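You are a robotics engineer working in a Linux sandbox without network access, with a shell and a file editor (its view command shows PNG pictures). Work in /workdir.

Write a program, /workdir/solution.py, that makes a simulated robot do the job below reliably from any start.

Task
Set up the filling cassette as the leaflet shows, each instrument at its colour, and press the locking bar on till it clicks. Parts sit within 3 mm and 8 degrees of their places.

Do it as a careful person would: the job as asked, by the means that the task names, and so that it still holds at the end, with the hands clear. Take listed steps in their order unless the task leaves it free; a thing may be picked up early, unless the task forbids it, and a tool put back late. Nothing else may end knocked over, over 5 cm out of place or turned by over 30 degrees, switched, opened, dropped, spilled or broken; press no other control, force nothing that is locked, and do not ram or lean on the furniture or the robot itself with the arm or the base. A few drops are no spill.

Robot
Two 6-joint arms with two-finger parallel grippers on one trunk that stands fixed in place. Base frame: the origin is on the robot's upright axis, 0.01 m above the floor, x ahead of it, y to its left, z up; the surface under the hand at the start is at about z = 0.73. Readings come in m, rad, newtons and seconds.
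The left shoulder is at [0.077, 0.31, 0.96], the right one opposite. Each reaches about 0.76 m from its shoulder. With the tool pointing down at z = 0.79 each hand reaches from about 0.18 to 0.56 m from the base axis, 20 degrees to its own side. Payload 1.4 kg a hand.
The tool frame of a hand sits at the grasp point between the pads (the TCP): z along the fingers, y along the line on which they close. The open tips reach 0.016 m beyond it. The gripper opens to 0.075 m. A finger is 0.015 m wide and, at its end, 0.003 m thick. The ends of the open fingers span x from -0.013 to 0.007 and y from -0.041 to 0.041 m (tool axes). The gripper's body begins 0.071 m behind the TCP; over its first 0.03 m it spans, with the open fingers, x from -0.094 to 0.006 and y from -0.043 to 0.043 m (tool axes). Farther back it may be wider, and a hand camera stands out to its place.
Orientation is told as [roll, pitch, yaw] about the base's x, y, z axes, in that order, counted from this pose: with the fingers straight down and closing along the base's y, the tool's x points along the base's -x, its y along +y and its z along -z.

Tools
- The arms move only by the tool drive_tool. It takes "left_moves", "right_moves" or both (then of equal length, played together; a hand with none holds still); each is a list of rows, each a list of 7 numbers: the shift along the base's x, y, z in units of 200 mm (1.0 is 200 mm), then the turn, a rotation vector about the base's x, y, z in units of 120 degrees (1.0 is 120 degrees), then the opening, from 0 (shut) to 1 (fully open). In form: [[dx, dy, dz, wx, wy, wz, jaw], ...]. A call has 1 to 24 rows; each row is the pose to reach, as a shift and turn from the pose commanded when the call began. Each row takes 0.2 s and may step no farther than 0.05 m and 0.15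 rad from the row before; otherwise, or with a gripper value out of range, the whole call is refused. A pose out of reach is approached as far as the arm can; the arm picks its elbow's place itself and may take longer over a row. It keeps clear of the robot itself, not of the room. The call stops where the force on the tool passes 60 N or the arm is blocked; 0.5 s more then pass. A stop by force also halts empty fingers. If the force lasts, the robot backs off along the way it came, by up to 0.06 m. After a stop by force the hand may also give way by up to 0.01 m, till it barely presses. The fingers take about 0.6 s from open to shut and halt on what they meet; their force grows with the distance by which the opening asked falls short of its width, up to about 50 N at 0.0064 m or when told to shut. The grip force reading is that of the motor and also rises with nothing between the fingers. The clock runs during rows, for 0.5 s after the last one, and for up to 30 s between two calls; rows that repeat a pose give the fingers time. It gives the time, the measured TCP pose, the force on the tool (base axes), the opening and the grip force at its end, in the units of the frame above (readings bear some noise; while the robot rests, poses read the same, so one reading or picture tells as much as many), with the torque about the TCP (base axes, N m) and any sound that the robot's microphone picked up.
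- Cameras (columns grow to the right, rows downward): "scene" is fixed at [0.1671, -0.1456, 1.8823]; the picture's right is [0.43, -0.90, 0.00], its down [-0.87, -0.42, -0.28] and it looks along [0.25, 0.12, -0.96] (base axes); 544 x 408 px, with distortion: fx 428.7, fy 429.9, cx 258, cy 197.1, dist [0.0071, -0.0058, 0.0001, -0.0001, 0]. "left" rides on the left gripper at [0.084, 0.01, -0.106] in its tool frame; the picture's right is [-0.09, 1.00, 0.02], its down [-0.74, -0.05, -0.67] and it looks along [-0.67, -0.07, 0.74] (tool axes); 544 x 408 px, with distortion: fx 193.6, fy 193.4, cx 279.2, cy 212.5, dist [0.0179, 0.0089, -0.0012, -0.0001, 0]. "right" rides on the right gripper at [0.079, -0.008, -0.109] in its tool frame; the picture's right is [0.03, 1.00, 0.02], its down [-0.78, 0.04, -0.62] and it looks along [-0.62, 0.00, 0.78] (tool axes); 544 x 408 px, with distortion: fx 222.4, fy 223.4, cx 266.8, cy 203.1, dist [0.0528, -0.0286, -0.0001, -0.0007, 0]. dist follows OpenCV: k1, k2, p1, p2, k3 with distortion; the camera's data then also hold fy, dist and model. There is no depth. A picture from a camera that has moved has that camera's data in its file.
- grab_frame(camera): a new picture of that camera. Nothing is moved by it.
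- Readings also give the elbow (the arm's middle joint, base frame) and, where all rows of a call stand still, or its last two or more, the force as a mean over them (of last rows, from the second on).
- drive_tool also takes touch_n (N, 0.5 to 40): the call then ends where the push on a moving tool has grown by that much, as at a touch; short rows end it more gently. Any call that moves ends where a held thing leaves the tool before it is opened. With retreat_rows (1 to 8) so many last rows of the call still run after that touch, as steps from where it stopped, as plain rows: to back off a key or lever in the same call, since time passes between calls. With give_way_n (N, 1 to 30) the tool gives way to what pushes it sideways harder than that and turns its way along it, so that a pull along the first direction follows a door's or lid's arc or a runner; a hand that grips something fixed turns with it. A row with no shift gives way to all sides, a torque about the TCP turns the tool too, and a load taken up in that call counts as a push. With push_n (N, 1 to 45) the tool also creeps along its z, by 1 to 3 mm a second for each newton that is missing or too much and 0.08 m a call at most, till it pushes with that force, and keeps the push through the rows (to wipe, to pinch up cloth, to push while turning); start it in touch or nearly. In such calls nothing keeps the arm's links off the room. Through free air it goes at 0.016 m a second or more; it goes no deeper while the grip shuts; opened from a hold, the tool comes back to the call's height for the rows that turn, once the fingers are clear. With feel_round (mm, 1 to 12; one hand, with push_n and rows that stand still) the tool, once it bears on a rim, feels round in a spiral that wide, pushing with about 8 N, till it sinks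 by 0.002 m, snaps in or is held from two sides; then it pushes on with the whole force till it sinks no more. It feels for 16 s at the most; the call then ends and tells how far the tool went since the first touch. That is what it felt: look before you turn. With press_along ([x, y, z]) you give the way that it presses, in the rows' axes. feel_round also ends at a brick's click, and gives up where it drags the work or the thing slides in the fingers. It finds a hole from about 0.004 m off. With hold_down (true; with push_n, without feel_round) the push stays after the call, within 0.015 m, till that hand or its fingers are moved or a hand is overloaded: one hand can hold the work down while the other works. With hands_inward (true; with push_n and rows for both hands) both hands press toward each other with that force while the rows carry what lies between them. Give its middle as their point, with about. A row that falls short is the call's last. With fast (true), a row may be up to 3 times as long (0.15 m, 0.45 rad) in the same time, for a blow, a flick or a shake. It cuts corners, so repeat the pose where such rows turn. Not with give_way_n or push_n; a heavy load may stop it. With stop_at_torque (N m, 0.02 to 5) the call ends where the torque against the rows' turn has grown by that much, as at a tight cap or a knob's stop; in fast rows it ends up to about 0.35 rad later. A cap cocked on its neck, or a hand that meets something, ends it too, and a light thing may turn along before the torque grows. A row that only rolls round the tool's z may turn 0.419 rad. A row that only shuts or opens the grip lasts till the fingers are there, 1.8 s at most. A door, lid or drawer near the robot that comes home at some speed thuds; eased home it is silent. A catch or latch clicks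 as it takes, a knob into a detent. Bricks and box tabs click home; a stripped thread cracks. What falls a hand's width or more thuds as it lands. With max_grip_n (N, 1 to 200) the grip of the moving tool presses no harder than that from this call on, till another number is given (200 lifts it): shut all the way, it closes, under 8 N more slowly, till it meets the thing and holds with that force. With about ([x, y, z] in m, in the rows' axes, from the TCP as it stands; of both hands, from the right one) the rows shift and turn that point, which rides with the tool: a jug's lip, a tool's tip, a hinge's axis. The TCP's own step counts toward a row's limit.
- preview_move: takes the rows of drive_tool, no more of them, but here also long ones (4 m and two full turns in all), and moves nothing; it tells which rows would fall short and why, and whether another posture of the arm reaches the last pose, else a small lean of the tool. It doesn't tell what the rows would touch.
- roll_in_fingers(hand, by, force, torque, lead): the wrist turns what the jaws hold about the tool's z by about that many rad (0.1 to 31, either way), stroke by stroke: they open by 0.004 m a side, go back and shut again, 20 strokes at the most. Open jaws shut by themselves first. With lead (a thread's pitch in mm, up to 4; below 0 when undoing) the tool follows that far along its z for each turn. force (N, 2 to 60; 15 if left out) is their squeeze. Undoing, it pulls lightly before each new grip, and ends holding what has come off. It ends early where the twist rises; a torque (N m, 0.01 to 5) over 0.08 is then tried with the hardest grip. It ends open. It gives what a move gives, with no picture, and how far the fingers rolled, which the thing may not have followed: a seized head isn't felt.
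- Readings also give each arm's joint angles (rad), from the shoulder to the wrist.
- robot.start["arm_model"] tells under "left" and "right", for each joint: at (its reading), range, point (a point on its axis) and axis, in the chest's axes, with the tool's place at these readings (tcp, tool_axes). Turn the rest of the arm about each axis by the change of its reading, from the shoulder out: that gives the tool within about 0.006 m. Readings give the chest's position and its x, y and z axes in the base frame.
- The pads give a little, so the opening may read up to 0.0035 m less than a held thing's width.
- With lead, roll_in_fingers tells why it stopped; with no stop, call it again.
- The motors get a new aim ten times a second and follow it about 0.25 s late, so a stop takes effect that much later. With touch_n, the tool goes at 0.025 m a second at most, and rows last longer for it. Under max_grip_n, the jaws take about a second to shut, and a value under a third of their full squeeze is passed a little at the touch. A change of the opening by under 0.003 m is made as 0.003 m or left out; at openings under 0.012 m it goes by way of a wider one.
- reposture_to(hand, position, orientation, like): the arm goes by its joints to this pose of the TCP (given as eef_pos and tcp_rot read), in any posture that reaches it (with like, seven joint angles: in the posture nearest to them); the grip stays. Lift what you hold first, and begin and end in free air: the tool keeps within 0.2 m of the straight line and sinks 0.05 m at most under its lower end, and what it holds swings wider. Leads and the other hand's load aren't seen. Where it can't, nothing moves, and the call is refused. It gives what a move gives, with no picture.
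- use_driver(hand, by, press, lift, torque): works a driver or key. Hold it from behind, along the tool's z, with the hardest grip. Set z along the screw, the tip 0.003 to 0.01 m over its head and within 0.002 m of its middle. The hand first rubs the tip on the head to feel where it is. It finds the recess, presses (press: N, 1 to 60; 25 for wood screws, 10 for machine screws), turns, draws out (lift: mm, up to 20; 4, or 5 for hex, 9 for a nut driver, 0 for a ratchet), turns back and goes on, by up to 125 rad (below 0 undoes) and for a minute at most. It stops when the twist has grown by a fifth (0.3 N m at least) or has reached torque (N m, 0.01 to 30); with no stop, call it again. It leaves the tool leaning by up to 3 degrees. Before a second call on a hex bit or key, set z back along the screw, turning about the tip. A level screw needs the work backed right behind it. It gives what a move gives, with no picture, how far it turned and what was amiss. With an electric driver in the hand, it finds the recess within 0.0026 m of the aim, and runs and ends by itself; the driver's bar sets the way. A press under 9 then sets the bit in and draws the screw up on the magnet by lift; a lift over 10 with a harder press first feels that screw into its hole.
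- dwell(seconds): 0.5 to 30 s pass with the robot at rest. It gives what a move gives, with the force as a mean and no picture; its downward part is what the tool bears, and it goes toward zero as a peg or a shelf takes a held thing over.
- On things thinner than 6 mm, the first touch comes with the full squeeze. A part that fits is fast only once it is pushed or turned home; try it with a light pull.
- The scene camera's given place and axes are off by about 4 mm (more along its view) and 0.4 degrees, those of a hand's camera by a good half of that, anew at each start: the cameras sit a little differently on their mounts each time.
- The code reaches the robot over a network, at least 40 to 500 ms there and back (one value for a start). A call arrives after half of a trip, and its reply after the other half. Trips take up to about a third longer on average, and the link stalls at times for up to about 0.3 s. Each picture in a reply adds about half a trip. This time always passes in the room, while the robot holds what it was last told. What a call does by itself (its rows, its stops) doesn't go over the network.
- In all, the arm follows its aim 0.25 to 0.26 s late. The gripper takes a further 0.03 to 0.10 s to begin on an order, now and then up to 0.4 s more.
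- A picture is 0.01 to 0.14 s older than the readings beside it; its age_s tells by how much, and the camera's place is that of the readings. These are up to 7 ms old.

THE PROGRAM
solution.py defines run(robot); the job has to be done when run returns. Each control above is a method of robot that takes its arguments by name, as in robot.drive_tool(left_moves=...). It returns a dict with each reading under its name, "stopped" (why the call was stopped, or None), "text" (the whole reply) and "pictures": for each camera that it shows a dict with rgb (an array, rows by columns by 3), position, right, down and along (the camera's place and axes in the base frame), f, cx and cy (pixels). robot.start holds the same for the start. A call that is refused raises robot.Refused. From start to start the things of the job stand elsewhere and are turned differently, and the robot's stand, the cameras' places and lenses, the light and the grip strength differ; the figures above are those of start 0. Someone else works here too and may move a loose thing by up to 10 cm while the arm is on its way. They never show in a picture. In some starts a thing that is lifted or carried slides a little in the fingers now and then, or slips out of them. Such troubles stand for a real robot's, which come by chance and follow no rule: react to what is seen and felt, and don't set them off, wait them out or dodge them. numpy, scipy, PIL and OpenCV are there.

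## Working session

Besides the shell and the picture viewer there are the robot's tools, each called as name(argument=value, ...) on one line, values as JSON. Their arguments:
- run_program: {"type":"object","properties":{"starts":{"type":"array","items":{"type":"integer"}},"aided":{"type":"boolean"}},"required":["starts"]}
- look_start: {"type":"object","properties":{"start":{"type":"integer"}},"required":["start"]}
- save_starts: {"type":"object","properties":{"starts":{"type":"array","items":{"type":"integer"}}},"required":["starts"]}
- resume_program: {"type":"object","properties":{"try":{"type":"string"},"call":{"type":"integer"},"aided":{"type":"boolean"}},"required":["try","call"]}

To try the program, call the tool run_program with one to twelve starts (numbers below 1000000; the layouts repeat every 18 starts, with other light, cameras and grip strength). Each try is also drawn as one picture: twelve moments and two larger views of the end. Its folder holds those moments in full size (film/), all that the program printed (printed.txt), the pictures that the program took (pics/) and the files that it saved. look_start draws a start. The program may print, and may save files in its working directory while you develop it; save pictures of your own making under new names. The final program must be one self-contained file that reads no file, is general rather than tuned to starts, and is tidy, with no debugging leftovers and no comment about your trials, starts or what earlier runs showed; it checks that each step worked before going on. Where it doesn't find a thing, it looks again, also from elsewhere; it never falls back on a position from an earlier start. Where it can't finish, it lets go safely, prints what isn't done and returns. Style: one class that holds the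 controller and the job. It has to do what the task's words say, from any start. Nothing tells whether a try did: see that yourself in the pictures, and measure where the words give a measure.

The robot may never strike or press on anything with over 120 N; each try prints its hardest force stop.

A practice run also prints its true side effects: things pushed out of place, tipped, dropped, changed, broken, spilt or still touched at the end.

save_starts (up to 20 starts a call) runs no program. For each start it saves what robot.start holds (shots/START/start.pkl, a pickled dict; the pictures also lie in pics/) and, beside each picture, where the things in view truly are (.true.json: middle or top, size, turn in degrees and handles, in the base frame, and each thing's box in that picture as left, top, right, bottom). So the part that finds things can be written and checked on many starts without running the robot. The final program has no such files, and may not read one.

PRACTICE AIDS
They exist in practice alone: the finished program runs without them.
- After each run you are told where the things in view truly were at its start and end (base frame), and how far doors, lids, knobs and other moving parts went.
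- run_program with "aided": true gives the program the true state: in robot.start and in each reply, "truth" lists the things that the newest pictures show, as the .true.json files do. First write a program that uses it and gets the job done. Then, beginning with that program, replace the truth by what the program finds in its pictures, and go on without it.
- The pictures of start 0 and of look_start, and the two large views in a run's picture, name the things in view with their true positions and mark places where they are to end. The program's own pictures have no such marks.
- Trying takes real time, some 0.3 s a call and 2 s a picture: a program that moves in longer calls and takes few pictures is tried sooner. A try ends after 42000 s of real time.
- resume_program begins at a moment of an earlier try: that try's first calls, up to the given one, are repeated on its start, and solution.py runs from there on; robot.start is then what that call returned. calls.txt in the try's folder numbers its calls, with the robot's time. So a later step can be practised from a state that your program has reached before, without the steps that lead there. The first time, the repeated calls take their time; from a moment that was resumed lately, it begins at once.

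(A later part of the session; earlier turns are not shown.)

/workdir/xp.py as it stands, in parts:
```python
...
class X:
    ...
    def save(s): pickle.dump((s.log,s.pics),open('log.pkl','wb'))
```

```bash
cd /workdir && sed -n 1440,1969p solution.py
```

```text
            rival = self.detect(second, part, found[:2, 3], True, 0.04)
            pairs = []
            for T in (found, rival.pose) if rival else (found,):
                for tilt in (0.005, 0.1):
                    fit = self.refit(first, part, T, 0.003, 0.006, tilt, 0.03)
                    pairs.append((fit, self.refit(second, part, fit.pose if fit else T, 0.003, 0.006, tilt, 0.03)))
            credits = [credit(first, part, a, self.unit) + credit(second, part, b, self.unit)
                       - (10 * distance(a.pose, b.pose, 0.01) if a and b else 0.05) for a, b in pairs]
            a, b = pairs[np.argmax(credits)] if max(credits) > least else (None, None)
            self.adopt(second if b else first, part, b or a)
        part.mirages += [] if part.colour in HUES else [found]

    def search(self, part):
        """Looks where the part was last, or beside its fellows, and from there on over the table."""
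        fellows = [other for other in self.parts if (other.kind is HANDLE) == (part.kind is HANDLE)]
        places = [np.array([x, y]) for x in (0.3, 0.42, 0.54) for y in np.arange(-0.54, 0.5, 0.17)]
        lost, visited = part.last is not None, []
        part.lost_at = part.last if part.lost_at is None or not part.mirages else part.lost_at
        for count in range(16):
            near = [other.pose[:2, 3] for other in fellows if other.pose is not None and not other.seated]
            likely = self.cassette[:2, 3] + ([0, 0.3] if part.kind is HANDLE else [0.02, -0.32])
            likely = (part.lost_at if count else part.last)[:2, 3] if lost else np.mean(near, 0) if near else likely
            fresh = [p for p in [likely + [x, 0] for x in (0, 0.07, -0.075)] + places
                     if all(norm((p - seen) * [1, 0.6]) > 0.05 for seen in visited)]
            place = min(fresh or places, key=lambda p: norm(p - likely))
            visited.append(place)
            away = 0.27 if part.kind is HANDLE and (count or not lost) else 0.22
            view = self.look_at(np.r_[place, self.table + 0.02], away, self.chance.normal(0, 30) * (count > 1))
            thorough = lost or count > 2
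            if view and lost:
                self.survey(view, part, place)
            for other in sorted(fellows if view else (), key=lambda fellow: fellow.colour not in HUES):
                if other.pose is None:
                    self.adopt(view, other, self.detect(view, other, place, other is part and thorough))
            if part.pose is not None and thorough:
                self.confirm(view, part, -0.2 - 0.01 * count)
            if part.pose is not None:
                return
        part.last, part.mirages = part.lost_at, []
        raise RuntimeError(f"the {part.name} was not found")

    def survey(self, view, part, place):
        """Measures anew the loose parts that lie around a part's place."""
        for other in self.others(part):
            if not other.seated and norm(other.pose[:2, 3] - place) < 0.08:
                fit = self.refit(view, other, other.pose, 0.003, 0.005, ease=0.03)
                if fit and fit.share > 0.5:
                    other.pose = self.at_rest(other, fit.pose)
                doubtful = not fit or other.kind is STAND and fit.edge < 0.55
                if doubtful and outline(view, other.kind.shape, other.pose, self.unit, ()).share > 0.7:
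                    rival = self.detect(view, other, other.pose[:2, 3], other.colour in HUES, 0.12)
                    if merit(rival) > merit(fit) + 0.1:
                        self.adopt(view, other, rival)

    # ------------------------------------------------------------ planning

    def obstacles(self, part):
        solids = [apply(self.cassette, solid * self.unit) for solid in CASSETTE]
        return solids + [solid for other in self.others(part) for solid in self.solids(other)]

    def empty_slots(self):
        """The poses in which instruments lay in the drying tray."""
        return [T for kind, T in self.vacated if kind is HANDLE and T[2, 3] > self.table + 0.013]

    def room(self, part, T, slack=0):
        """What stands around a part at this pose, with an ample margin and a tight one, less the slack in mm."""
        foot, middle = self.foot(part, T), T[:3, 3]
        ground = min(foot, self.table + 0.007)
        solids = [box((-1, 2), (-1, 1), (ground,))] + self.obstacles(part)
        if part.kind is HANDLE and foot > self.table + 0.009 and not self.over_cassette(T):
            slot = next((S for S in self.empty_slots() if abs((inv(S) @ T)[1, 3]) < 0.016), self.at_rest(part, T))
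            solids += [apply(slot, rib * self.unit) for rib in RACK_RIBS]
        tight = cv2.erode(relief(middle, solids, MM), None, iterations=2 * slack) - slack * MM
        return Record(middle=middle, reliefs=[np.maximum(tight, ground), relief(middle, solids, 4.5 * MM)])

    def best_move(self, part, start, goals, boldness=0.0):
        """The best hand, grip and end pose for carrying a part from a start to one place; or None."""
        tools, widths, costs = grips(part.kind, start, self.unit)
        costs = costs + boldness * self.chance.random(len(costs))
        ends = goals[:, None] @ tools
        total = np.array([costs + reach_cost(hand, start @ tools) + reach_cost(hand, ends) for hand in HANDS])
        total += lean_cost(start @ tools) + lean_cost(ends)
        usable = np.isfinite(total).any((0, 1))
        if not usable.any():
            return None
        room = self.room(part, start, self.slack)
        for play, cost in ((PLAY, 0), (PLAY / 2, 3)):
            crowded = cost + crowding(room, start @ tools[usable], widths[usable] + 2 * play)
            if np.isfinite(crowded).any():
                break
        total[..., usable] += crowded
        h, t, g = np.unravel_index(np.argsort(total, None)[:1500], total.shape)
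        total = total[h, t, g] + crowding(self.room(part, goals[0]), ends[t, g], widths[g] + 2 * PLAY)
        i = total.argmin()
        move = Record(hand=HANDS[h[i]], grip=tools[g[i]], width=widths[g[i]], opening=widths[g[i]] + 2 * play,
                      goal=goals[t[i]], cost=total[i])
        return move if np.isfinite(move.cost) else None

    def stopovers(self, part):
        """Free places where a part can be set down in order to take it anew."""
        size = part.kind.shape.corners.max()
        spots = [T for kind, T in self.vacated if (kind is HANDLE) == (part.kind is HANDLE)
                 and kind.shape.corners.max() > 0.7 * size]
        if not part.kind.long:
            spots += [T @ pose(ALONG * x) for kind, T in self.vacated if kind is RAIL for x in (-0.06, 0.06)]
        if part.kind is RAIL and abs(part.pose[2, 2]) < 0.7:
            spots += [self.cassette @ pose(np.array([x, 0, 19]) * self.unit) @ turn("z", 90) for x in (-76, -24, 54)]
        if part.kind is RAIL and part.pose[2, 2] < 0.7:
            spots += [self.cassette @ pose(np.array([-24, y, 0]) * self.unit) for y in (-19, 19)]
        if part.kind is HANDLE:
            spots += [self.seat(other) for other in self.parts if other.kind is HANDLE]
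            spots += [self.cassette @ pose(np.array([-24, 0, 5]) * self.unit)]
        elif not self.over_cassette(part.pose):
            spots += [self.upright(part, part.pose)]
        points = (part.kind.shape.points[::7] * [1, 0.8, 0] + [0, 0, 3]) * self.unit
        solids = self.obstacles(part)
        return [T for T in spots if intrusion(relief(T[:3, 3], solids, 0.2 * MM), T[:3, 3], apply(T, points)) < 0]

    def upright(self, part, T):
        """The pose in which a part would stand where it lies."""
        return self.levelled(T, self.foot(part, T))

    def tipped_up(self, part, lying, spot):
        """Poses over a spot from which a part that lay so, let go, falls a quarter turn nearer to upright."""
        R, poses = lying[:3, :3], []
        axis = np.cross(R[:, 2], UP) if R[2, 2] > -0.7 else R[:, 0]
        angle = np.arccos(R[2, 2]) if R[2, 2] > -0.7 else np.pi / 2
        standing = rot(axis / norm(axis) * angle) @ R
        heading = np.arctan2(spot[1, 0], spot[0, 0]) - np.arctan2(standing[1, 0], standing[0, 0])
        falls_easily = part.kind is BAR or part.kind is RAIL and R[2, 2] < -0.7
        for yaw in heading + np.radians((0, 180) if part.kind.long else range(0, 360, 30)):
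            for tilt in np.radians([25, 35, 42] if falls_easily else [23, 28, 31] if part.kind.long else [12, 24]):
                T = pose(spot[:3, 3], rot(UP * yaw) @ rot(axis / norm(axis) * (angle - tilt)) @ R)
                poses.append(raised(T, spot[2, 3] - self.foot(part, T)))
        return np.array(poses)

    def laid_ready(self, part, spot):
        """Poses on a spot in which a toppled part lies as now: if long, along it, else with its top to the robot."""
        lying = resting(part.kind, pose(R=self.at_rest(part, part.pose, 0.5)[:3, :3]), self.unit)
        axis, wanted = (lying[:, 0], spot[:, 0]) if part.kind.long else (lying[:, 2], -ALONG)
        angle = np.degrees(np.arctan2(wanted[1], wanted[0]) - np.arctan2(axis[1], axis[0]))
        yaws = (0, 180) if part.kind.long else range(-80, 81, 32)
        return np.array([pose(spot[:3, 3]) @ turn("z", angle + yaw) @ lying for yaw in yaws])

    def relaying(self, part, spots, boldness):
        """The move that lays a toppled part where it can best be tipped up; or None."""
        moves = []
        for spot in spots:
            for goal in self.laid_ready(part, spot):
                move = self.best_move(part, part.pose, goal[None], boldness)
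                if move and distance(goal, part.pose, 0.05) > 0.015:
                    then = self.best_move(part, goal, self.tipped_up(part, goal, spot))
                    move.cost += then.cost if then else 20
                    moves.append(move)
        return min(moves, key=lambda option: option.cost, default=None)

    def plan(self, part, boldness):
        """The next move that brings the part to its seat, or nearer to it; or None."""
        seats = self.seat(part) @ np.array(part.turns)
        toppled = part.kind is not HANDLE and part.pose[2, 2] < 0.7
        best = final = self.best_move(part, part.pose, seats, boldness)
        spots = self.stopovers(part) if best is None or best.cost > 4.5 else []
        for spot in spots:
            goals = self.tipped_up(part, part.pose, spot) if toppled else spot @ np.array(part.kind.turns)
            first = self.best_move(part, part.pose, goals, boldness)
            second = first and self.best_move(part, spot if toppled else first.goal, seats)
            if second and (best is None or first.cost + second.cost + 2 < best.cost):
                best = first
                best.cost += second.cost + 2
        if toppled and best is None:
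            best = self.relaying(part, spots, boldness)
        if best:
            best.final, best.guided = best is final, self.over_cassette(best.goal)
            best.relative = inv(self.cassette) @ best.goal
        return best

    # ------------------------------------------------------------ taking

    def near_seat(self, part):
        return max(self.offset(part, part.pose, self.seat(part))) < 0.008

    def approach(self, part, boldness):
        """Brings a hand over the part and measures it there; gives the move."""
        for _ in range(3):
            move = self.plan(part, boldness)
            if move is None:
                self.make_room(part)
                self.slack = min(self.slack + 1, 4)
                raise RuntimeError(f"no grip brings the {part.name} to its place")
            planned = part.pose @ move.grip
            self.bring_in(move.hand, raised(planned, 0.055))
            view = self.look(move.hand)
            if self.over_cassette(part.pose):
                self.sight_cassette(view)
            move.inside = self.near_seat(part) and self.judge(view, part, 0)
            if not move.inside:
                self.locate(view, part)
            self.survey(view, part, part.pose[:2, 3])
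            grasp = part.pose @ move.grip
            crowded = crowding(self.room(part, part.pose, self.slack), grasp[None], np.array([move.opening]))
            if distance(grasp, planned, 0.05) < 0.01 and np.isfinite(crowded):
                return move
        raise RuntimeError(f"the {part.name} could not be measured")

    def gaps(self, part, T, half):
        """The ways from a part's points to a level rectangle with these half sides."""
        points = apply(inv(T) @ part.pose, part.kind.shape.points * self.unit)[:, :2]
        return (np.clip(points, -half * self.unit, half * self.unit) - points) @ T[:3, :2].T

    def make_room(self, part):
        """Draws the cassette or the drying tray a little away from a part that lies against it."""
        empty = self.empty_slots()
        racked = [other for other in self.others(part) if other.kind is HANDLE and not self.over_cassette(other.pose)]
        options = [(WALL, self.gaps(part, self.cassette, OUTLINE))]
        options += [(RIB, self.gaps(part, T, RACK_OUTLINE)) for T in empty + [other.pose for other in racked]]
        fixture, gaps = min(options, key=lambda pair: norm(pair[1].mean(0)) + self.dragged.count(pair[0].name) // 2)
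        if self.over_cassette(part.pose) or norm(gaps, axis=1).min() > 0.02 or norm(gaps.mean(0)) < MM:
            return
        if fixture is WALL:
            walls = [self.cassette @ pose(ACROSS * y * self.unit) for y in (-93, 93)]
            change = self.drag(WALL, walls, gaps.mean(0))
            return self.move_cassette(change @ self.cassette)
        change = self.drag(RIB, empty, gaps.mean(0))
        self.vacated = [(kind, change @ T if kind is HANDLE else T) for kind, T in self.vacated]
        for other in racked:
            other.pose = change @ other.pose

    def drag(self, fixture, places, way):
        """Grips a wall or a rib at the best of these places, and draws it a little this way; gives the shift."""
        change = pose(way * [1, 1, 0] / norm(way[:2]) * 0.014)
        moves = [move for T in places if (move := self.best_move(fixture, T, (change @ T)[None]))]
        if not moves or self.dragged.count(fixture.name) > 1:
            return np.eye(4)
        move = min(moves, key=lambda option: option.cost)
        hand, grip = move.hand, inv(change @ self.cassette) @ move.goal @ move.grip
        self.bring_in(hand, raised(self.cassette @ grip, 0.035))
        if fixture is WALL:
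            self.sight_cassette(self.look(hand))
        self.set_jaw(hand, move.opening)
        if not self.close_on(hand, self.cassette @ grip, 0.016):
            return np.eye(4)
        self.dragged.append(fixture.name)
        start = self.tool(hand)
        for _ in range(9):
            if norm((self.tool(hand) - start)[:2, 3]) < 0.013:
                self.shift(hand, 0.35 * untwist(change))
        self.steer(hand, self.tool(hand), 0)
        return pose((self.tool(hand) - start)[:3, 3] * [1, 1, 0])

    def close_on(self, hand, grasp, above):
        """Lowers the open fingers from this height to a grasp, and shuts them; tells whether they got there."""
        self.settle(hand, raised(grasp, above), 0.001)
        self.sink(hand, raised(grasp, 0.0005))
        if self.reply[hand + "_contact_force"][2] < 20:
            self.settle(hand, grasp, 0.0009)
        arrived = self.tool(hand)[2, 3] < grasp[2, 3] + 0.003
        if arrived:
            self.set_jaw(hand, 0, max_grip_n=GRIP_FORCE)
        return arrived

    def pick(self, part, move):
        hand, planned = move.hand, part.pose @ move.grip
        self.set_jaw(hand, move.opening)
        tip = apply(planned, gripper_points(move.width))[:, 2].min()
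        above = np.vstack(self.solids(part))[:, 2].max() - tip + 0.005
        self.move(hand, raised(planned, above + 0.002), step=0.015)
        if move.inside:
            self.sight_cassette(self.look(hand))
        else:
            self.locate(self.look(hand), part, just_seen=True)
        grasp = part.pose @ move.grip
        if distance(grasp, planned, 0.04) > 0.0075:
            raise RuntimeError(f"the {part.name} has moved")
        if not self.close_on(hand, grasp, above):
            self.let_go(hand)
            self.make_room(part)
            raise RuntimeError("the fingers met something on their way down")
        if abs(self.gap(hand) - move.width + MM) > 3.5 * MM:
            raise RuntimeError(f"the {part.name} is not in the fingers")
        view = self.look(hand)
        if move.inside:
            self.sight_cassette(view)
        part.last, part.mirages, self.slack = part.pose, [], 0
        self.take_hold(view, part, move.grip)
        if not self.over_cassette(part.last) and not any(norm(T - part.last) < 0.02 for _, T in self.vacated):
            self.vacated.append((part.kind, self.at_rest(part, part.last) if part.kind is HANDLE
                                 else self.upright(part, part.last)))

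    def fit_held(self, view, slide, pivot):
        """A fit of the held part, which may have slid and turned in the fingers by about this much; or None."""
        arm = self.arms[view.name]
        part, guess = arm.held, view.tool @ arm.anchor
        spread = np.diag([slide, 0.3 * min(slide, 0.002), slide, 0.01, pivot, 0.01])
        fit = fit_part(view, part, guess, view.tool @ pose(PAD), spread, self.unit, self.screens(part))
        return fit if convincing(part, fit) else None

    def take_hold(self, view, part, grip):
        """Notes how a part sits in the fingers. A rail shrinks in the grip, so its distance stays as it was."""
        arm = self.arms[view.name]
        hold = inv(view.tool) @ part.pose
        hold = pose(-ACROSS * apply(hold @ grip, PAD)[1]) @ hold
        arm.held, arm.anchor, arm.lifted = part, hold, False
        for slide in (0.003 if part.kind is RAIL else 0.002, 0.001):
            fit = self.fit_held(view, slide, 0.05 if part.kind is RAIL else 0.017)
            arm.anchor = inv(view.tool) @ fit.pose if fit else arm.anchor
        sight = (PAD - arm.mount[:3, 3]) / norm(PAD - arm.mount[:3, 3])
        farther = sight @ (apply(hold @ grip, PAD) - apply(arm.anchor @ grip, PAD))
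        arm.bias = pose(sight * (farther if part.kind is RAIL else part.kind.looms * MM))
        arm.hold = arm.bias @ arm.anchor

    def sight_held(self, view):
        """Measures how the part sits in the fingers. The farther it seems to have slid, the better that must fit."""
        arm = self.arms[view.name]
        best = self.fit_held(view, 0.0008, 0.017)
        for slide in (0.003, 0.009):
            fit = self.fit_held(view, slide, 25 * slide)
            if fit and (not best or fit.edge > best.edge + 0.05):
                slid = max(self.offset(arm.held, fit.pose, view.tool @ arm.anchor))
                if merit(fit) - 15 * min(slid, 0.015) > max(merit(best) + 0.07, 0.6):
                    best, arm.anchor = fit, inv(view.tool) @ fit.pose
        arm.hold = arm.bias @ (inv(view.tool) @ best.pose if best else arm.anchor)
        arm.held.pose = view.tool @ arm.hold

    # ------------------------------------------------------------ setting down

    def carry(self, hand, goal, height):
        """Takes the held part to this height over a goal, just clear of everything; higher if it may tip."""
        arm = self.arms[hand]
        part, here, there = arm.held, self.tool(hand), goal @ inv(arm.hold)
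        lever = norm((apply(part.pose, part.kind.shape.corners.mean(0) * self.unit) - apply(here, PAD))[:2])
        top = max(solid[:, 2].max() for solid in self.obstacles(part)) + np.clip(1.8 * lever, 0.012, 0.04)
        load = np.vstack(self.solids(part, arm.hold) + gripper_hulls(self.gap(hand)))
        up, down = (max(top - apply(T, load)[:, 2].min(), 0.014, least) for T, least in ((here, 0), (there, height)))
        arm.lifted = True
        self.move(hand, raised(here, 0.012), step=0.006)
        self.move(hand, raised(here, up), raised(there, down), raised(there, height), step=0.025)

    def measure(self, move):
        """Sees the held part and the cassette in one picture, and from that the pose that the part is to end in."""
        part = self.arms[move.hand].held
        if self.gap(move.hand) < 0.5 * move.width:
            raise RuntimeError(f"the {part.name} has slipped out")
        view = self.look(move.hand)
        self.sight_held(view)
        if move.guided:
            self.sight_cassette(view)
            move.goal = self.cassette @ move.relative
        if len(part.turns) > 2 and move.goal[2, 2] > 0.999:
            spin = inv(move.goal) @ part.pose
            move.goal = move.goal @ pose(R=rot(UP * np.arctan2(spin[1, 0], spin[0, 0])))

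    def align(self, move, aside, tolerance):
        """Steers the held part till it hangs at this offset from its goal."""
        arm = self.arms[move.hand]
        for count in range(4):
            sideways, vertical = self.offset(arm.held, arm.held.pose, pose(aside) @ move.goal)
            if sideways < tolerance * (1 + 0.2 * count) and vertical < 0.0028:
                return
            target = pose(aside) @ move.goal @ inv(arm.hold)
            if joints(move.hand, target)[1] < 0:
                raise RuntimeError(f"the {arm.held.name} has turned too far in the fingers")
            self.settle(move.hand, target, 0.75 * tolerance)
            self.measure(move)

    def lower(self, part, move):
        """Carries the part to its goal and lowers it; where it meets an edge, lifts it and tries a little aside."""
        hand, arm, entry = move.hand, self.arms[move.hand], part.kind.entry * self.unit
        self.carry(hand, move.goal, entry + 0.016)
        for aside in np.outer([0, 0, 1.5, -1.5, 3, -3], self.tool(hand)[:3, 0] * [MM, MM, 0]):
            self.measure(move)
            self.align(move, UP * (entry + 0.004) + aside, part.kind.aim * MM if move.guided else 2 * MM)
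            self.sink(hand, pose(aside) @ move.goal @ inv(arm.hold))
            self.measure(move)
            sideways, vertical = self.offset(part, part.pose, move.goal)
            if vertical < entry - 0.0028 or self.clicked or not move.final:
                arm.lifted = False
                return
            self.shift(hand, np.r_[0, 0, entry + 0.006, 0, 0, 0])
        raise RuntimeError(f"the {part.name} does not go in")

    def put(self, part, move):
        """Sets the held part down where the move ends. One that is in its seat already need not be lifted."""
        if not (move.final and move.inside and (part.kind is HANDLE or part.kind is BAR)):
            self.lower(part, move)
        if part.kind is BAR and move.final:
            self.press(move.hand)
        elif part.kind is HANDLE and move.final:
            self.centre(move)
        self.let_go(move.hand)

    def centre(self, move):
        """Moves an instrument along its notches, just off their bottom, till it lies midway."""
        arm = self.arms[move.hand]
        for count in range(4):
            seat = self.seat(arm.held)
            along, across, high = (inv(seat) @ arm.held.pose)[:3, 3]
            if abs(along) < 0.0007 + 0.0001 * count and high < 0.003:
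                return
            self.steer(move.hand, pose(seat[:3, :3] @ [-along, -across / 2, 0.0015 - high]) @ self.tool(move.hand), 0.8)
            self.measure(move)

    def push(self, hand, start, force, rows):
        """Pushes down from a commanded pose. The wrist turns against its lean, so that the work is not shoved away."""
        command, q = self.arms[hand].command, joints(hand, start)[0]
        braced = q + [0, 0, 0, 0.006 * force * (np.pi - q[1:4].sum()), 0, 0]
        change = difference(nudged(start, difference(chain(hand, braced)[0], chain(hand, q)[0])), command)
        poses = [nudged(command, change * min(2 * (k + 1) / rows, 1)) for k in range(rows)]
        self.drive(hand, poses, push_n=force, press_along=[0, 0, -1])

    def press(self, hand):
        """Pushes down, harder each time, till the click is heard; then takes the push off."""
        arm, start = self.arms[hand], self.arms[hand].command
        self.set_jaw(hand, 0, max_grip_n=200)
        for force in (8, 18, 30, 45):
            if not self.clicked:
                self.push(hand, start, force, 8)
        for depth in () if self.clicked else (0.004, 0.004, -0.008):
            self.shift(hand, np.r_[0, 0, -depth, 0, 0, 0])
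        self.push(hand, start, 2, 12)
        arm.doubt = 1.0

    def let_go(self, hand):
        """Opens the fingers a little and lifts the hand clear."""
        arm = self.arms[hand]
        arm.held = None
        if arm.jaw == 0:
            self.set_jaw(hand, self.gap(hand) + 2 * PLAY + MM)
        if self.tool(hand)[2, 3] < self.table + 0.07:
            self.shift(hand, np.r_[0, 0, 0.015, 0, 0, 0])
            self.move(hand, raised(self.tool(hand), 0.04))

    def back_out(self, hand):
        """After a setback: a part that is still carried goes back where it came from, and the hand lets go."""
        arm = self.arms[hand]
        with suppress(RuntimeError):
            if arm.held and arm.lifted and self.gap(hand) > 0.004:
                self.carry(hand, arm.held.last, 0.008)
                self.shift(hand, np.r_[0, 0, -0.008, 0, 0, 0], touch_n=8)
        for _ in range(2):
            with suppress(RuntimeError):
                return self.let_go(hand)

    # ------------------------------------------------------------ the steps

    def inspect(self, place):
        """A picture from above of a place in the cassette, with the cassette measured in it."""
        aim = apply(self.cassette, np.array([place[0], place[1], 15]) * self.unit)
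        view = self.look_at(aim, 0.19) or self.look_at(aim, 0.26)
        if view is None:
            raise RuntimeError("the cassette is out of reach")
        self.sight_cassette(view)
        return view

    def attempt(self, part, boldness, leeway):
        """One move of a part toward its seat, and a look at how it sits."""
        if self.astray:
            self.regain_cassette()
        if part.pose is None:
            self.search(part)
        move = self.approach(part, boldness)
        self.clicked = False
        self.pick(part, move)
        self.put(part, move)
        part.last = part.pose
        if move.final:
            view = self.inspect(part.place)
            if not self.judge(view, part, leeway):
                self.locate(view, part)

    def install(self, part):
        """Brings a part to its seat, in as many moves as it takes."""
        count, setbacks = 0, []
        while not part.seated:
            if count > 14 or len(setbacks) > 8:
                raise RuntimeError(setbacks[-1] if setbacks else f"the {part.name} does not come to sit in its place")
            try:
                self.attempt(part, 0.4 * len(setbacks), min(part.kind.leeway + 0.1 * count, 2.7) * MM)
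            except RuntimeError as error:
                setbacks.append(str(error))
                for hand in HANDS:
                    self.back_out(hand)
                if part.pose is not None:
                    part.last, part.pose = part.pose, None
            if part.kind is BAR:
                part.seated = self.clicked
            count += 1

    def review(self):
        """Looks over the whole cassette: is each part still in its seat?"""
        spots = np.array([-76, 28, 110])
        for x in spots:
            if self.astray:
                self.regain_cassette()
            view = self.inspect([x, 0])
            for part in self.parts:
                if part.seated and x == spots[abs(spots - part.place[0]).argmin()]:
                    self.judge(view, part, 2.6 * MM)

    def assemble(self):
        """The leaflet's steps. The bar goes on only when all else is seen in its seat."""
        contents = self.parts[:-1]
        self.calibrate()
        for part in self.parts:
            with suppress(RuntimeError):
                if part.pose is None:
                    self.search(part)
        for _ in range(3):
            for part in contents:
                self.install(part)
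            with suppress(RuntimeError):
                self.review()
                if all(part.seated for part in contents):
                    break
        for part in self.parts:
            self.install(part)

    def run(self):
        try:
            self.assemble()
            print("The cassette is set up, and the locking bar has clicked.")
        except (RuntimeError, self.robot.Refused) as error:
            print(f"Stopped: {error}. Not done: {', '.join(part.name for part in self.parts if not part.seated)}.")
        for hand in HANDS:
            with suppress(RuntimeError, self.robot.Refused):
                self.back_out(hand)
                self.park(hand)


def run(robot):
    CassetteJob(robot).run()
```

```bash
cd /workdir && cat build.sh; ls; ls src; ls runs/043_start500010/pics | wc -l; ls runs/043_start500010/pics | tail -20; tail -70 runs/043_start500010/calls.txt | cut -c1-200
```

```text
#!/bin/bash
cd /workdir
cat src/*.py dev/base.py > job.py
if [ -n "$1" ]; then cat job.py $(for t in "$@"; do echo dev/$t.py; done) > solution.py; else cat src/*.py | grep -v '#dev$' > solution.py; fi
python3 -m py_compile solution.py
__pycache__
a1.pkl
a1.py
a2.py
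a3.py
b1.pkl
b1.py
b10.py
b11.py
b12.npy
b12.py
b13.py
b14.py
b2.py
b3.py
b3_0.pkl
b3_1.pkl
b3_10.pkl
b3_11.pkl
b3_12.pkl
b3_13.pkl
b3_2.pkl
b3_3.pkl
b3_4.pkl
b3_5.pkl
b3_6.pkl
b3_7.pkl
b3_8.pkl
b3_9.pkl
b4.py
b5.py
b6.py
b7.py
b8.py
b9.npy
b9.py
bias.npy
bias.py
blocked.py
brief.py
build.sh
c1.py
c2.pkl
c2.py
cal1.pkl
cal16.pkl
cal7.pkl
cam.py
cas0.py
cr.py
dev
drops.py
e1.py
e10.py
e11.py
e12.py
e13.py
e14.py
e15.py
e16.py
e17.py
e18.py
e19.py
e2.py
e20.py
e21.py
e22.pkl
e22.py
e23.py
e23.txt
e24.py
e25.py
e26.py
e27.py
e28.py
e29.pkl
e29.py
e3.py
e30.py
e35.txt
e4.npy
e4.py
e42.txt
e5.py
e6.py
e7.py
e8.npy
e8.py
e9.py
eall.txt
ed.py
ends.py
fin.py
g1.pkl
g1.py
g2.py
g3.py
h1.pkl
h1.py
h2.out
h2.pkl
h2.py
h3.pkl
h3.py
h4.py
h5.py
h6.py
hcases.pkl
hcases_lying.pkl
hd.py
hp.py
hp2.py
hq.py
hr.py
hr2.py
hs.py
ht.py
ht_old.txt
job.py
k1.py
k2.py
kin.py
log.txt
m1.py
m2.py
m3.py
m4.pkl
m4.py
m5.py
m6.py
moved.py
nogrip.pkl
p1.py
p2.py
p3.py
p4.py
p5.py
p6.py
p7.py
p8.py
pics
press.pkl
presstest.py
q1.py
q10.py
q11.py
q12.py
q12a.txt
q12b.txt
q13.py
q14.py
q15.py
q16.py
q17.py
q18.py
q19.py
q2.py
q20.py
q20.txt
q21.py
q22.py
q23.pkl
q23.py
q24.py
q3.py
q4.py
q5.py
q6.py
q7.py
q8.py
q9.py
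railseq.py
rec.py
runs
seg.sh
shots
show.py
side.py
slip.py
solution.py
solution_v7.py
solution_v8.py
solution_v9.py
src
src_v2
src_v3
src_v4
src_v5
src_v6
src_v7
src_v8
src_v8a
src_v8b
src_v8pre
src_v9
start0
t1.py
t2.py
t3.py
t4.py
tab.py
tab.txt
tomo.py
v
w1.py
w10.py
w11.pkl
w11.py
w12.py
w13.py
w14.py
w2.py
w3.py
w4.py
w5.py
w6.py
w7.py
w8.py
w9.py
xp.py
z.py
1a_geo.py
1b_shapes.py
2a_vis.py
2b_parts.py
2c_plan.py
3a_job.py
3b_job.py
3c_job.py
802
969_right.json
969_right.png
971_right.json
971_right.png
974_right.json
974_right.png
976_right.json
976_right.png
981_right.json
981_right.png
983_right.json
983_right.png
985_right.json
985_right.png
988_right.json
988_right.png
994_right.json
994_right.png
997_right.json
997_right.png
1200 1654.7 s drive_tool
1201 1655.5 s drive_tool
1202 1656.8 s drive_tool
1203 1656.9 s grab_frame
1204 1659.1 s drive_tool
1205 1661.0 s drive_tool
1206 1661.2 s grab_frame
1207 1663.1 s drive_tool
1208 1663.9 s drive_tool
1209 1664.7 s drive_tool
1210 1664.8 s grab_frame
1211 1666.2 s drive_tool
1212 1667.1 s drive_tool
1213 1667.1 s grab_frame
1214 1669.2 s drive_tool
1215 1669.2 s grab_frame
1216 1671.0 s drive_tool
1217 1672.4 s drive_tool
1218 1673.8 s drive_tool
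1219 1675.7 s drive_tool
1220 1675.8 s grab_frame
1221 1681.5 s drive_tool
1222 1681.6 s grab_frame
1223 1684.9 s drive_tool
1224 1686.5 s drive_tool
1225 1686.6 s grab_frame
1226 1687.7 s drive_tool
1227 1688.5 s drive_tool
1228 1690.7 s drive_tool
1229 1691.4 s drive_tool
1230 1692.8 s drive_tool
1231 1692.9 s grab_frame
1232 1694.6 s drive_tool
1233 1696.6 s drive_tool
1234 1696.7 s grab_frame
1235 1698.7 s drive_tool
1236 1699.5 s drive_tool
1237 1699.6 s grab_frame
1238 1701.4 s drive_tool
1239 1701.5 s grab_frame
1240 1703.0 s drive_tool
1241 1704.4 s drive_tool
1242 1705.8 s drive_tool
1243 1707.8 s drive_tool
1244 1707.8 s grab_frame
1245 1712.9 s drive_tool
1246 1713.0 s grab_frame
1247 1716.4 s drive_tool
1248 1718.0 s drive_tool
1249 1718.1 s grab_frame
1250 1719.2 s drive_tool
1251 1721.4 s drive_tool
1252 1722.2 s drive_tool
1253 1723.0 s drive_tool
1254 1724.3 s drive_tool
1255 1724.4 s grab_frame
1256 1726.5 s drive_tool
1257 1728.4 s drive_tool
1258 1728.5 s grab_frame
1259 1730.5 s drive_tool
1260 1731.3 s drive_tool
1261 1731.3 s grab_frame
1262 1733.2 s drive_tool
1263 1733.3 s grab_frame
1264 1734.8 s drive_tool
1265 1736.2 s drive_tool
1266 1737.6 s drive_tool
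1267 1739.5 s drive_tool
1268 1739.6 s grab_frame
1269 1747.2 s drive_tool
```

```bash
cd /workdir; ls dev; cat dev/base.py; cat dev/full.py; cat ed.py; cat runs/043_start500010/pics/1268_right.json
```

```text
base.py
drop.py
fine.py
full.py
gap.py
model.py
rails.py
stand.py


# ======== development only
import pickle, time, os, copy
np.set_printoptions(precision=1, suppress=True, linewidth=200)
LOG = open('log.txt', 'a', buffering=1) if not os.environ.get('OFFLINE') else None if os.environ.get('V') else open(os.devnull, 'w')
def log(*a): print(*a, file=LOG)
class Tap:
    def __init__(s, robot): s.r = robot; s.start = robot.start; s.Refused = robot.Refused; s.n = 0; s.rec = []; s.truth = []
    def __getattr__(s, name):
        def f(**k):
            r = getattr(s.r, name)(**k); s.n += 1; s.rec.append((name, k, r))
            if name == 'grab_frame': s.truth = r.get('truth') or []
            if r.get('stopped'): log('  STOPPED', s.n, r['stopped'])
            for key in r:
                if 'sound' in key or 'hear' in key: log('  SOUND', s.n, key, r[key])
            return r
        return f
def log_fit(view, part, guess, fit):
    if fit is None: log('    fit', getattr(view, 'n', ''), part.name, None)
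    else: log('    fit', getattr(view, 'n', ''), part.name, difference(fit.pose, guess) * 1e3, 'sh %.2f e %.2f t %.2f f %.2f' % (fit.share, fit.edge, fit.tint, fit.fill), '' if convincing(part, fit) else 'NO')
def angles(T):
    y = T[:3, 1]; yaw = np.arctan2(-y[0], y[1]); roll = np.arcsin(y[2]); L = (rot(UP * yaw) @ rot(ALONG * roll)).T @ T[:3, 2]
    return 'yaw %.0f pitch %.0f roll %.0f' % tuple(np.degrees([yaw, np.arctan2(L[0], -L[2]), roll]))
import traceback
def run(robot):
    tap = Tap(robot); j = CassetteJob(tap); t = time.time(); shots = {}
    look = j.look
    def spy(camera):
        v = look(camera); w = copy.copy(v); w.maps = {}; w.rgb = tap.rec[-1][2]['pictures'][camera]['rgb']; w.free = np.packbits(v.free > .5)
        w.balance = j.balance.get(camera); w.truth = tap.truth; w.cassette = j.cassette; w.parts = [(p.pose, p.seated) for p in j.parts]
        a = j.arms.get(camera); w.held = None if not a or not a.held else (next(i for i, p in enumerate(j.parts) if p is a.held), a.hold); w.gap = a and j.gap(camera); w.command = a and a.command
        shots[v.n] = w; return v
    j.look = spy
    try: j.run()
    except Exception: log(traceback.format_exc()); print(traceback.format_exc()[-600:] if 'Enough' not in traceback.format_exc() else '')
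    j.look('scene')
    print('real %.0f s, %d calls, %d pictures, not seated:' % (time.time() - t, tap.n, len(shots)), [p.name for p in j.parts if not p.seated])
    calls = [(n, k, {a: b for a, b in r.items() if a not in ('pictures', 'truth')}) for n, k, r in tap.rec]
    pickle.dump(dict(shots=shots, calls=calls, unit=j.unit, table=j.table, vacated=[T for _, T in j.vacated], arms={h: Record(**{**vars(a), 'held': None}) for h, a in j.arms.items()}), open('rec.pkl', 'wb'))
def sub(p,*pairs):
    p='src/'+p+'.py'; s=open(p).read()
    for a,b in zip(pairs[::2],pairs[1::2]):
        assert s.count(a)==1,(p,a[:60],s.count(a))
        s=s.replace(a,b)
    open(p,'w').write(s)
def between(p,a,b,new):
    p='src/'+p+'.py'; s=open(p).read(); i=s.index(a); k=s.index(b,i) if b else len(s)
    open(p,'w').write(s[:i]+new+s[k:])
{"position": [0.4753, -0.1565, 0.8737], "right": [-0.1371, 0.9904, 0.0144], "down": [0.5099, 0.058, 0.8583], "along": [0.8493, 0.125, -0.513], "f": 197.4, "cx": 266.9, "cy": 195.9, "fy": 197.6, "dist": [0.0417, -0.0077, -0.0013, 0.0021, 0], "model": "radial", "age_s": 0.035}
```

```bash
cd /workdir && python3 -c "
from PIL import Image
d='runs/043_start500010/pics/'
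ims=[Image.open(d+f'{n}_right.png') for n in (1246,1249,1261,1268)]
W=Image.new('RGB',(1088,816))
for i,m in enumerate(ims): W.paste(m,(544*(i%2),408*(i//2)))
W.resize((1632,1224),Image.LANCZOS).save('v/s500010.png')"
```

```text
Traceback (most recent call last):
  File "<string>", line 4, in <module>
    ims=[Image.open(d+f'{n}_right.png') for n in (1246,1249,1261,1268)]
         ~~~~~~~~~~^^^^^^^^^^^^^^^^^^^^
FileNotFoundError: [Errno 2] No such file or directory: 'runs/043_start500010/pics/1261_right.png'
```

View /workdir/v/s500010.png

```text
The path /workdir/v/s500010.png does not exist. Please provide a valid path.
```

```bash
cd /workdir && ls runs/043_start500010/pics/*.png | sed 's/.*\///' | sort -n | tail -150 | tr '\n' ' '; grep -c grab_frame runs/043_start500010/calls.txt; grep -n '#dev' src/*.py | cut -c1-220
```

```text
842_right.png 844_right.png 847_right.png 850_right.png 852_right.png 858_right.png 861_left.png 864_right.png 866_right.png 868_right.png 870_right.png 873_right.png 878_right.png 881_right.png 884_right.png 886_right.png 891_right.png 894_right.png 896_right.png 899_right.png 903_right.png 906_right.png 909_right.png 911_right.png 916_right.png 919_left.png 922_right.png 924_right.png 926_right.png 928_right.png 931_right.png 936_right.png 939_right.png 942_right.png 944_right.png 949_right.png 951_right.png 953_right.png 956_right.png 961_right.png 964_right.png 969_right.png 971_right.png 974_right.png 976_right.png 981_right.png 983_right.png 985_right.png 988_right.png 994_right.png 997_right.png 1001_right.png 1003_right.png 1008_right.png 1010_right.png 1013_right.png 1018_right.png 1021_right.png 1023_right.png 1028_right.png 1030_right.png 1035_right.png 1037_right.png 1039_right.png 1042_right.png 1047_right.png 1051_right.png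 1054_right.png 1056_right.png 1061_right.png 1063_right.png 1065_right.png 1068_right.png 1076_right.png 1079_right.png 1082_right.png 1084_right.png 1086_right.png 1088_right.png 1091_right.png 1095_right.png 1097_right.png 1102_right.png 1104_right.png 1107_right.png 1111_right.png 1115_right.png 1118_right.png 1120_right.png 1125_right.png 1127_right.png 1129_right.png 1132_right.png 1139_right.png 1142_right.png 1144_right.png 1146_right.png 1151_right.png 1153_right.png 1155_right.png 1158_right.png 1163_right.png 1166_right.png 1168_right.png 1170_right.png 1175_right.png 1178_right.png 1181_right.png 1187_right.png 1190_right.png 1195_right.png 1197_right.png 1202_right.png 1204_right.png 1206_right.png 1209_right.png 1215_right.png 1218_right.png 1223_right.png 1225_right.png 1230_right.png 1232_right.png 1235_right.png 1240_right.png 1243_right.png 1246_right.png 1249_right.png 1254_right.png 1256_right.png 1259_right.png 1265_right.png 1268_right.png 1272_right.png 1275_right.png 1277_right.png 1282_right.png 1284_right.png 1287_right.png 1293_right.png 1296_right.png 1299_right.png 1301_right.png 1306_right.png 1308_right.png 1311_right.png 1318_right.png 1321_right.png 1324_right.png 1326_right.png 1331_right.png 398
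src/2b_parts.py:340:        view.shine = shine  #dev
src/3a_job.py:137:        view.n = self.robot.n  #dev
src/3b_job.py:42:            log('    cassette', None if found is None else difference(found, self.cassette) * 1e3)  #dev
src/3b_job.py:84:        log_fit(view, part, guess, fit)  #dev
src/3b_job.py:140:        log('  JUDGE', view.n, part.name, part.seated, fit and untwist(inv(seat) @ fit.pose)[:3] * 1e3, fit and '%.2f' % fit.edge)  #dev
src/3b_job.py:180:            log('    mirror', lead)  #dev
src/3b_job.py:182:        if part.pose is not None: log('  found', view.n, part.name, part.pose[:3, 3] * 1e3, part.pose[2, :3])  #dev
src/3b_job.py:214:            log('  confirm', second.n, np.round(credits, 2).tolist())  #dev
src/3b_job.py:235:            log(' search', part.name, place * 1e3)  #dev
src/3c_job.py:15:            log('PLAN', self.robot.n, part.name, move.hand, angles(part.pose @ move.grip), '>', angles(move.goal @ move.grip), 'cost %.1f' % move.cost, apply(move.grip, PAD) * 1e3, '' if move.final else 
src/3c_job.py:62:        log('ROOM', self.robot.n, fixture.name, hand, angles(self.cassette @ grip), change[:3, 3] * 1e3)  #dev
src/3c_job.py:75:        log('  dragged', difference(self.tool(hand), start) * 1e3, self.gap(hand), self.reply[hand + '_contact_force']); self.look(hand)  #dev
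src/3c_job.py:84:        log('   at grasp', difference(self.tool(hand), grasp) * 1e3)  #dev
src/3c_job.py:107:        log('   gap %.1f' % ((self.gap(hand) - move.width) * 1e3), self.reply[hand + '_grip_force'])  #dev
src/3c_job.py:125:        log_fit(view, part, guess, fit)  #dev
src/3c_job.py:152:                    log('   SLID', view.n)  #dev
src/3c_job.py:183:        log('   error', view.n, untwist(inv(move.goal) @ part.pose) * 1e3)  #dev
src/3c_job.py:208:            log('   down %.1f %.1f' % (sideways * 1e3, vertical * 1e3), self.reply[hand + '_contact_force'])  #dev
src/3c_job.py:251:                log('   pressed', force, self.reply[hand + '_contact_force'], difference(self.read(hand), arm.command) * 1e3)  #dev
src/3c_job.py:254:            log('   pressed', 50, self.reply[hand + '_contact_force'], difference(self.read(hand), arm.command) * 1e3)  #dev
src/3c_job.py:257:        log('   after', self.reply[hand + '_contact_force'], difference(self.read(hand), arm.command) * 1e3); self.look(hand)  #dev
src/3c_job.py:268:            log('   clear', difference(self.read(hand), arm.command) * 1e3)  #dev
src/3c_job.py:317:                log('SETBACK', self.robot.n, error)  #dev
```

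```bash
cd /workdir && python3 -c "
from PIL import Image, ImageDraw
d='runs/043_start500010/pics/'
ns=(1299,1301,1306,1308,1311,1318,1321,1326,1331)
W=Image.new('RGB',(1632,1224))
for i,n in enumerate(ns):
    m=Image.open(d+f'{n}_right.png').convert('RGB'); ImageDraw.Draw(m).text((5,5),str(n),fill='yellow'); W.paste(m,(544*(i%3),408*(i//3)))
W.save('v/s500010.png')"
```

```text
(no output)
```

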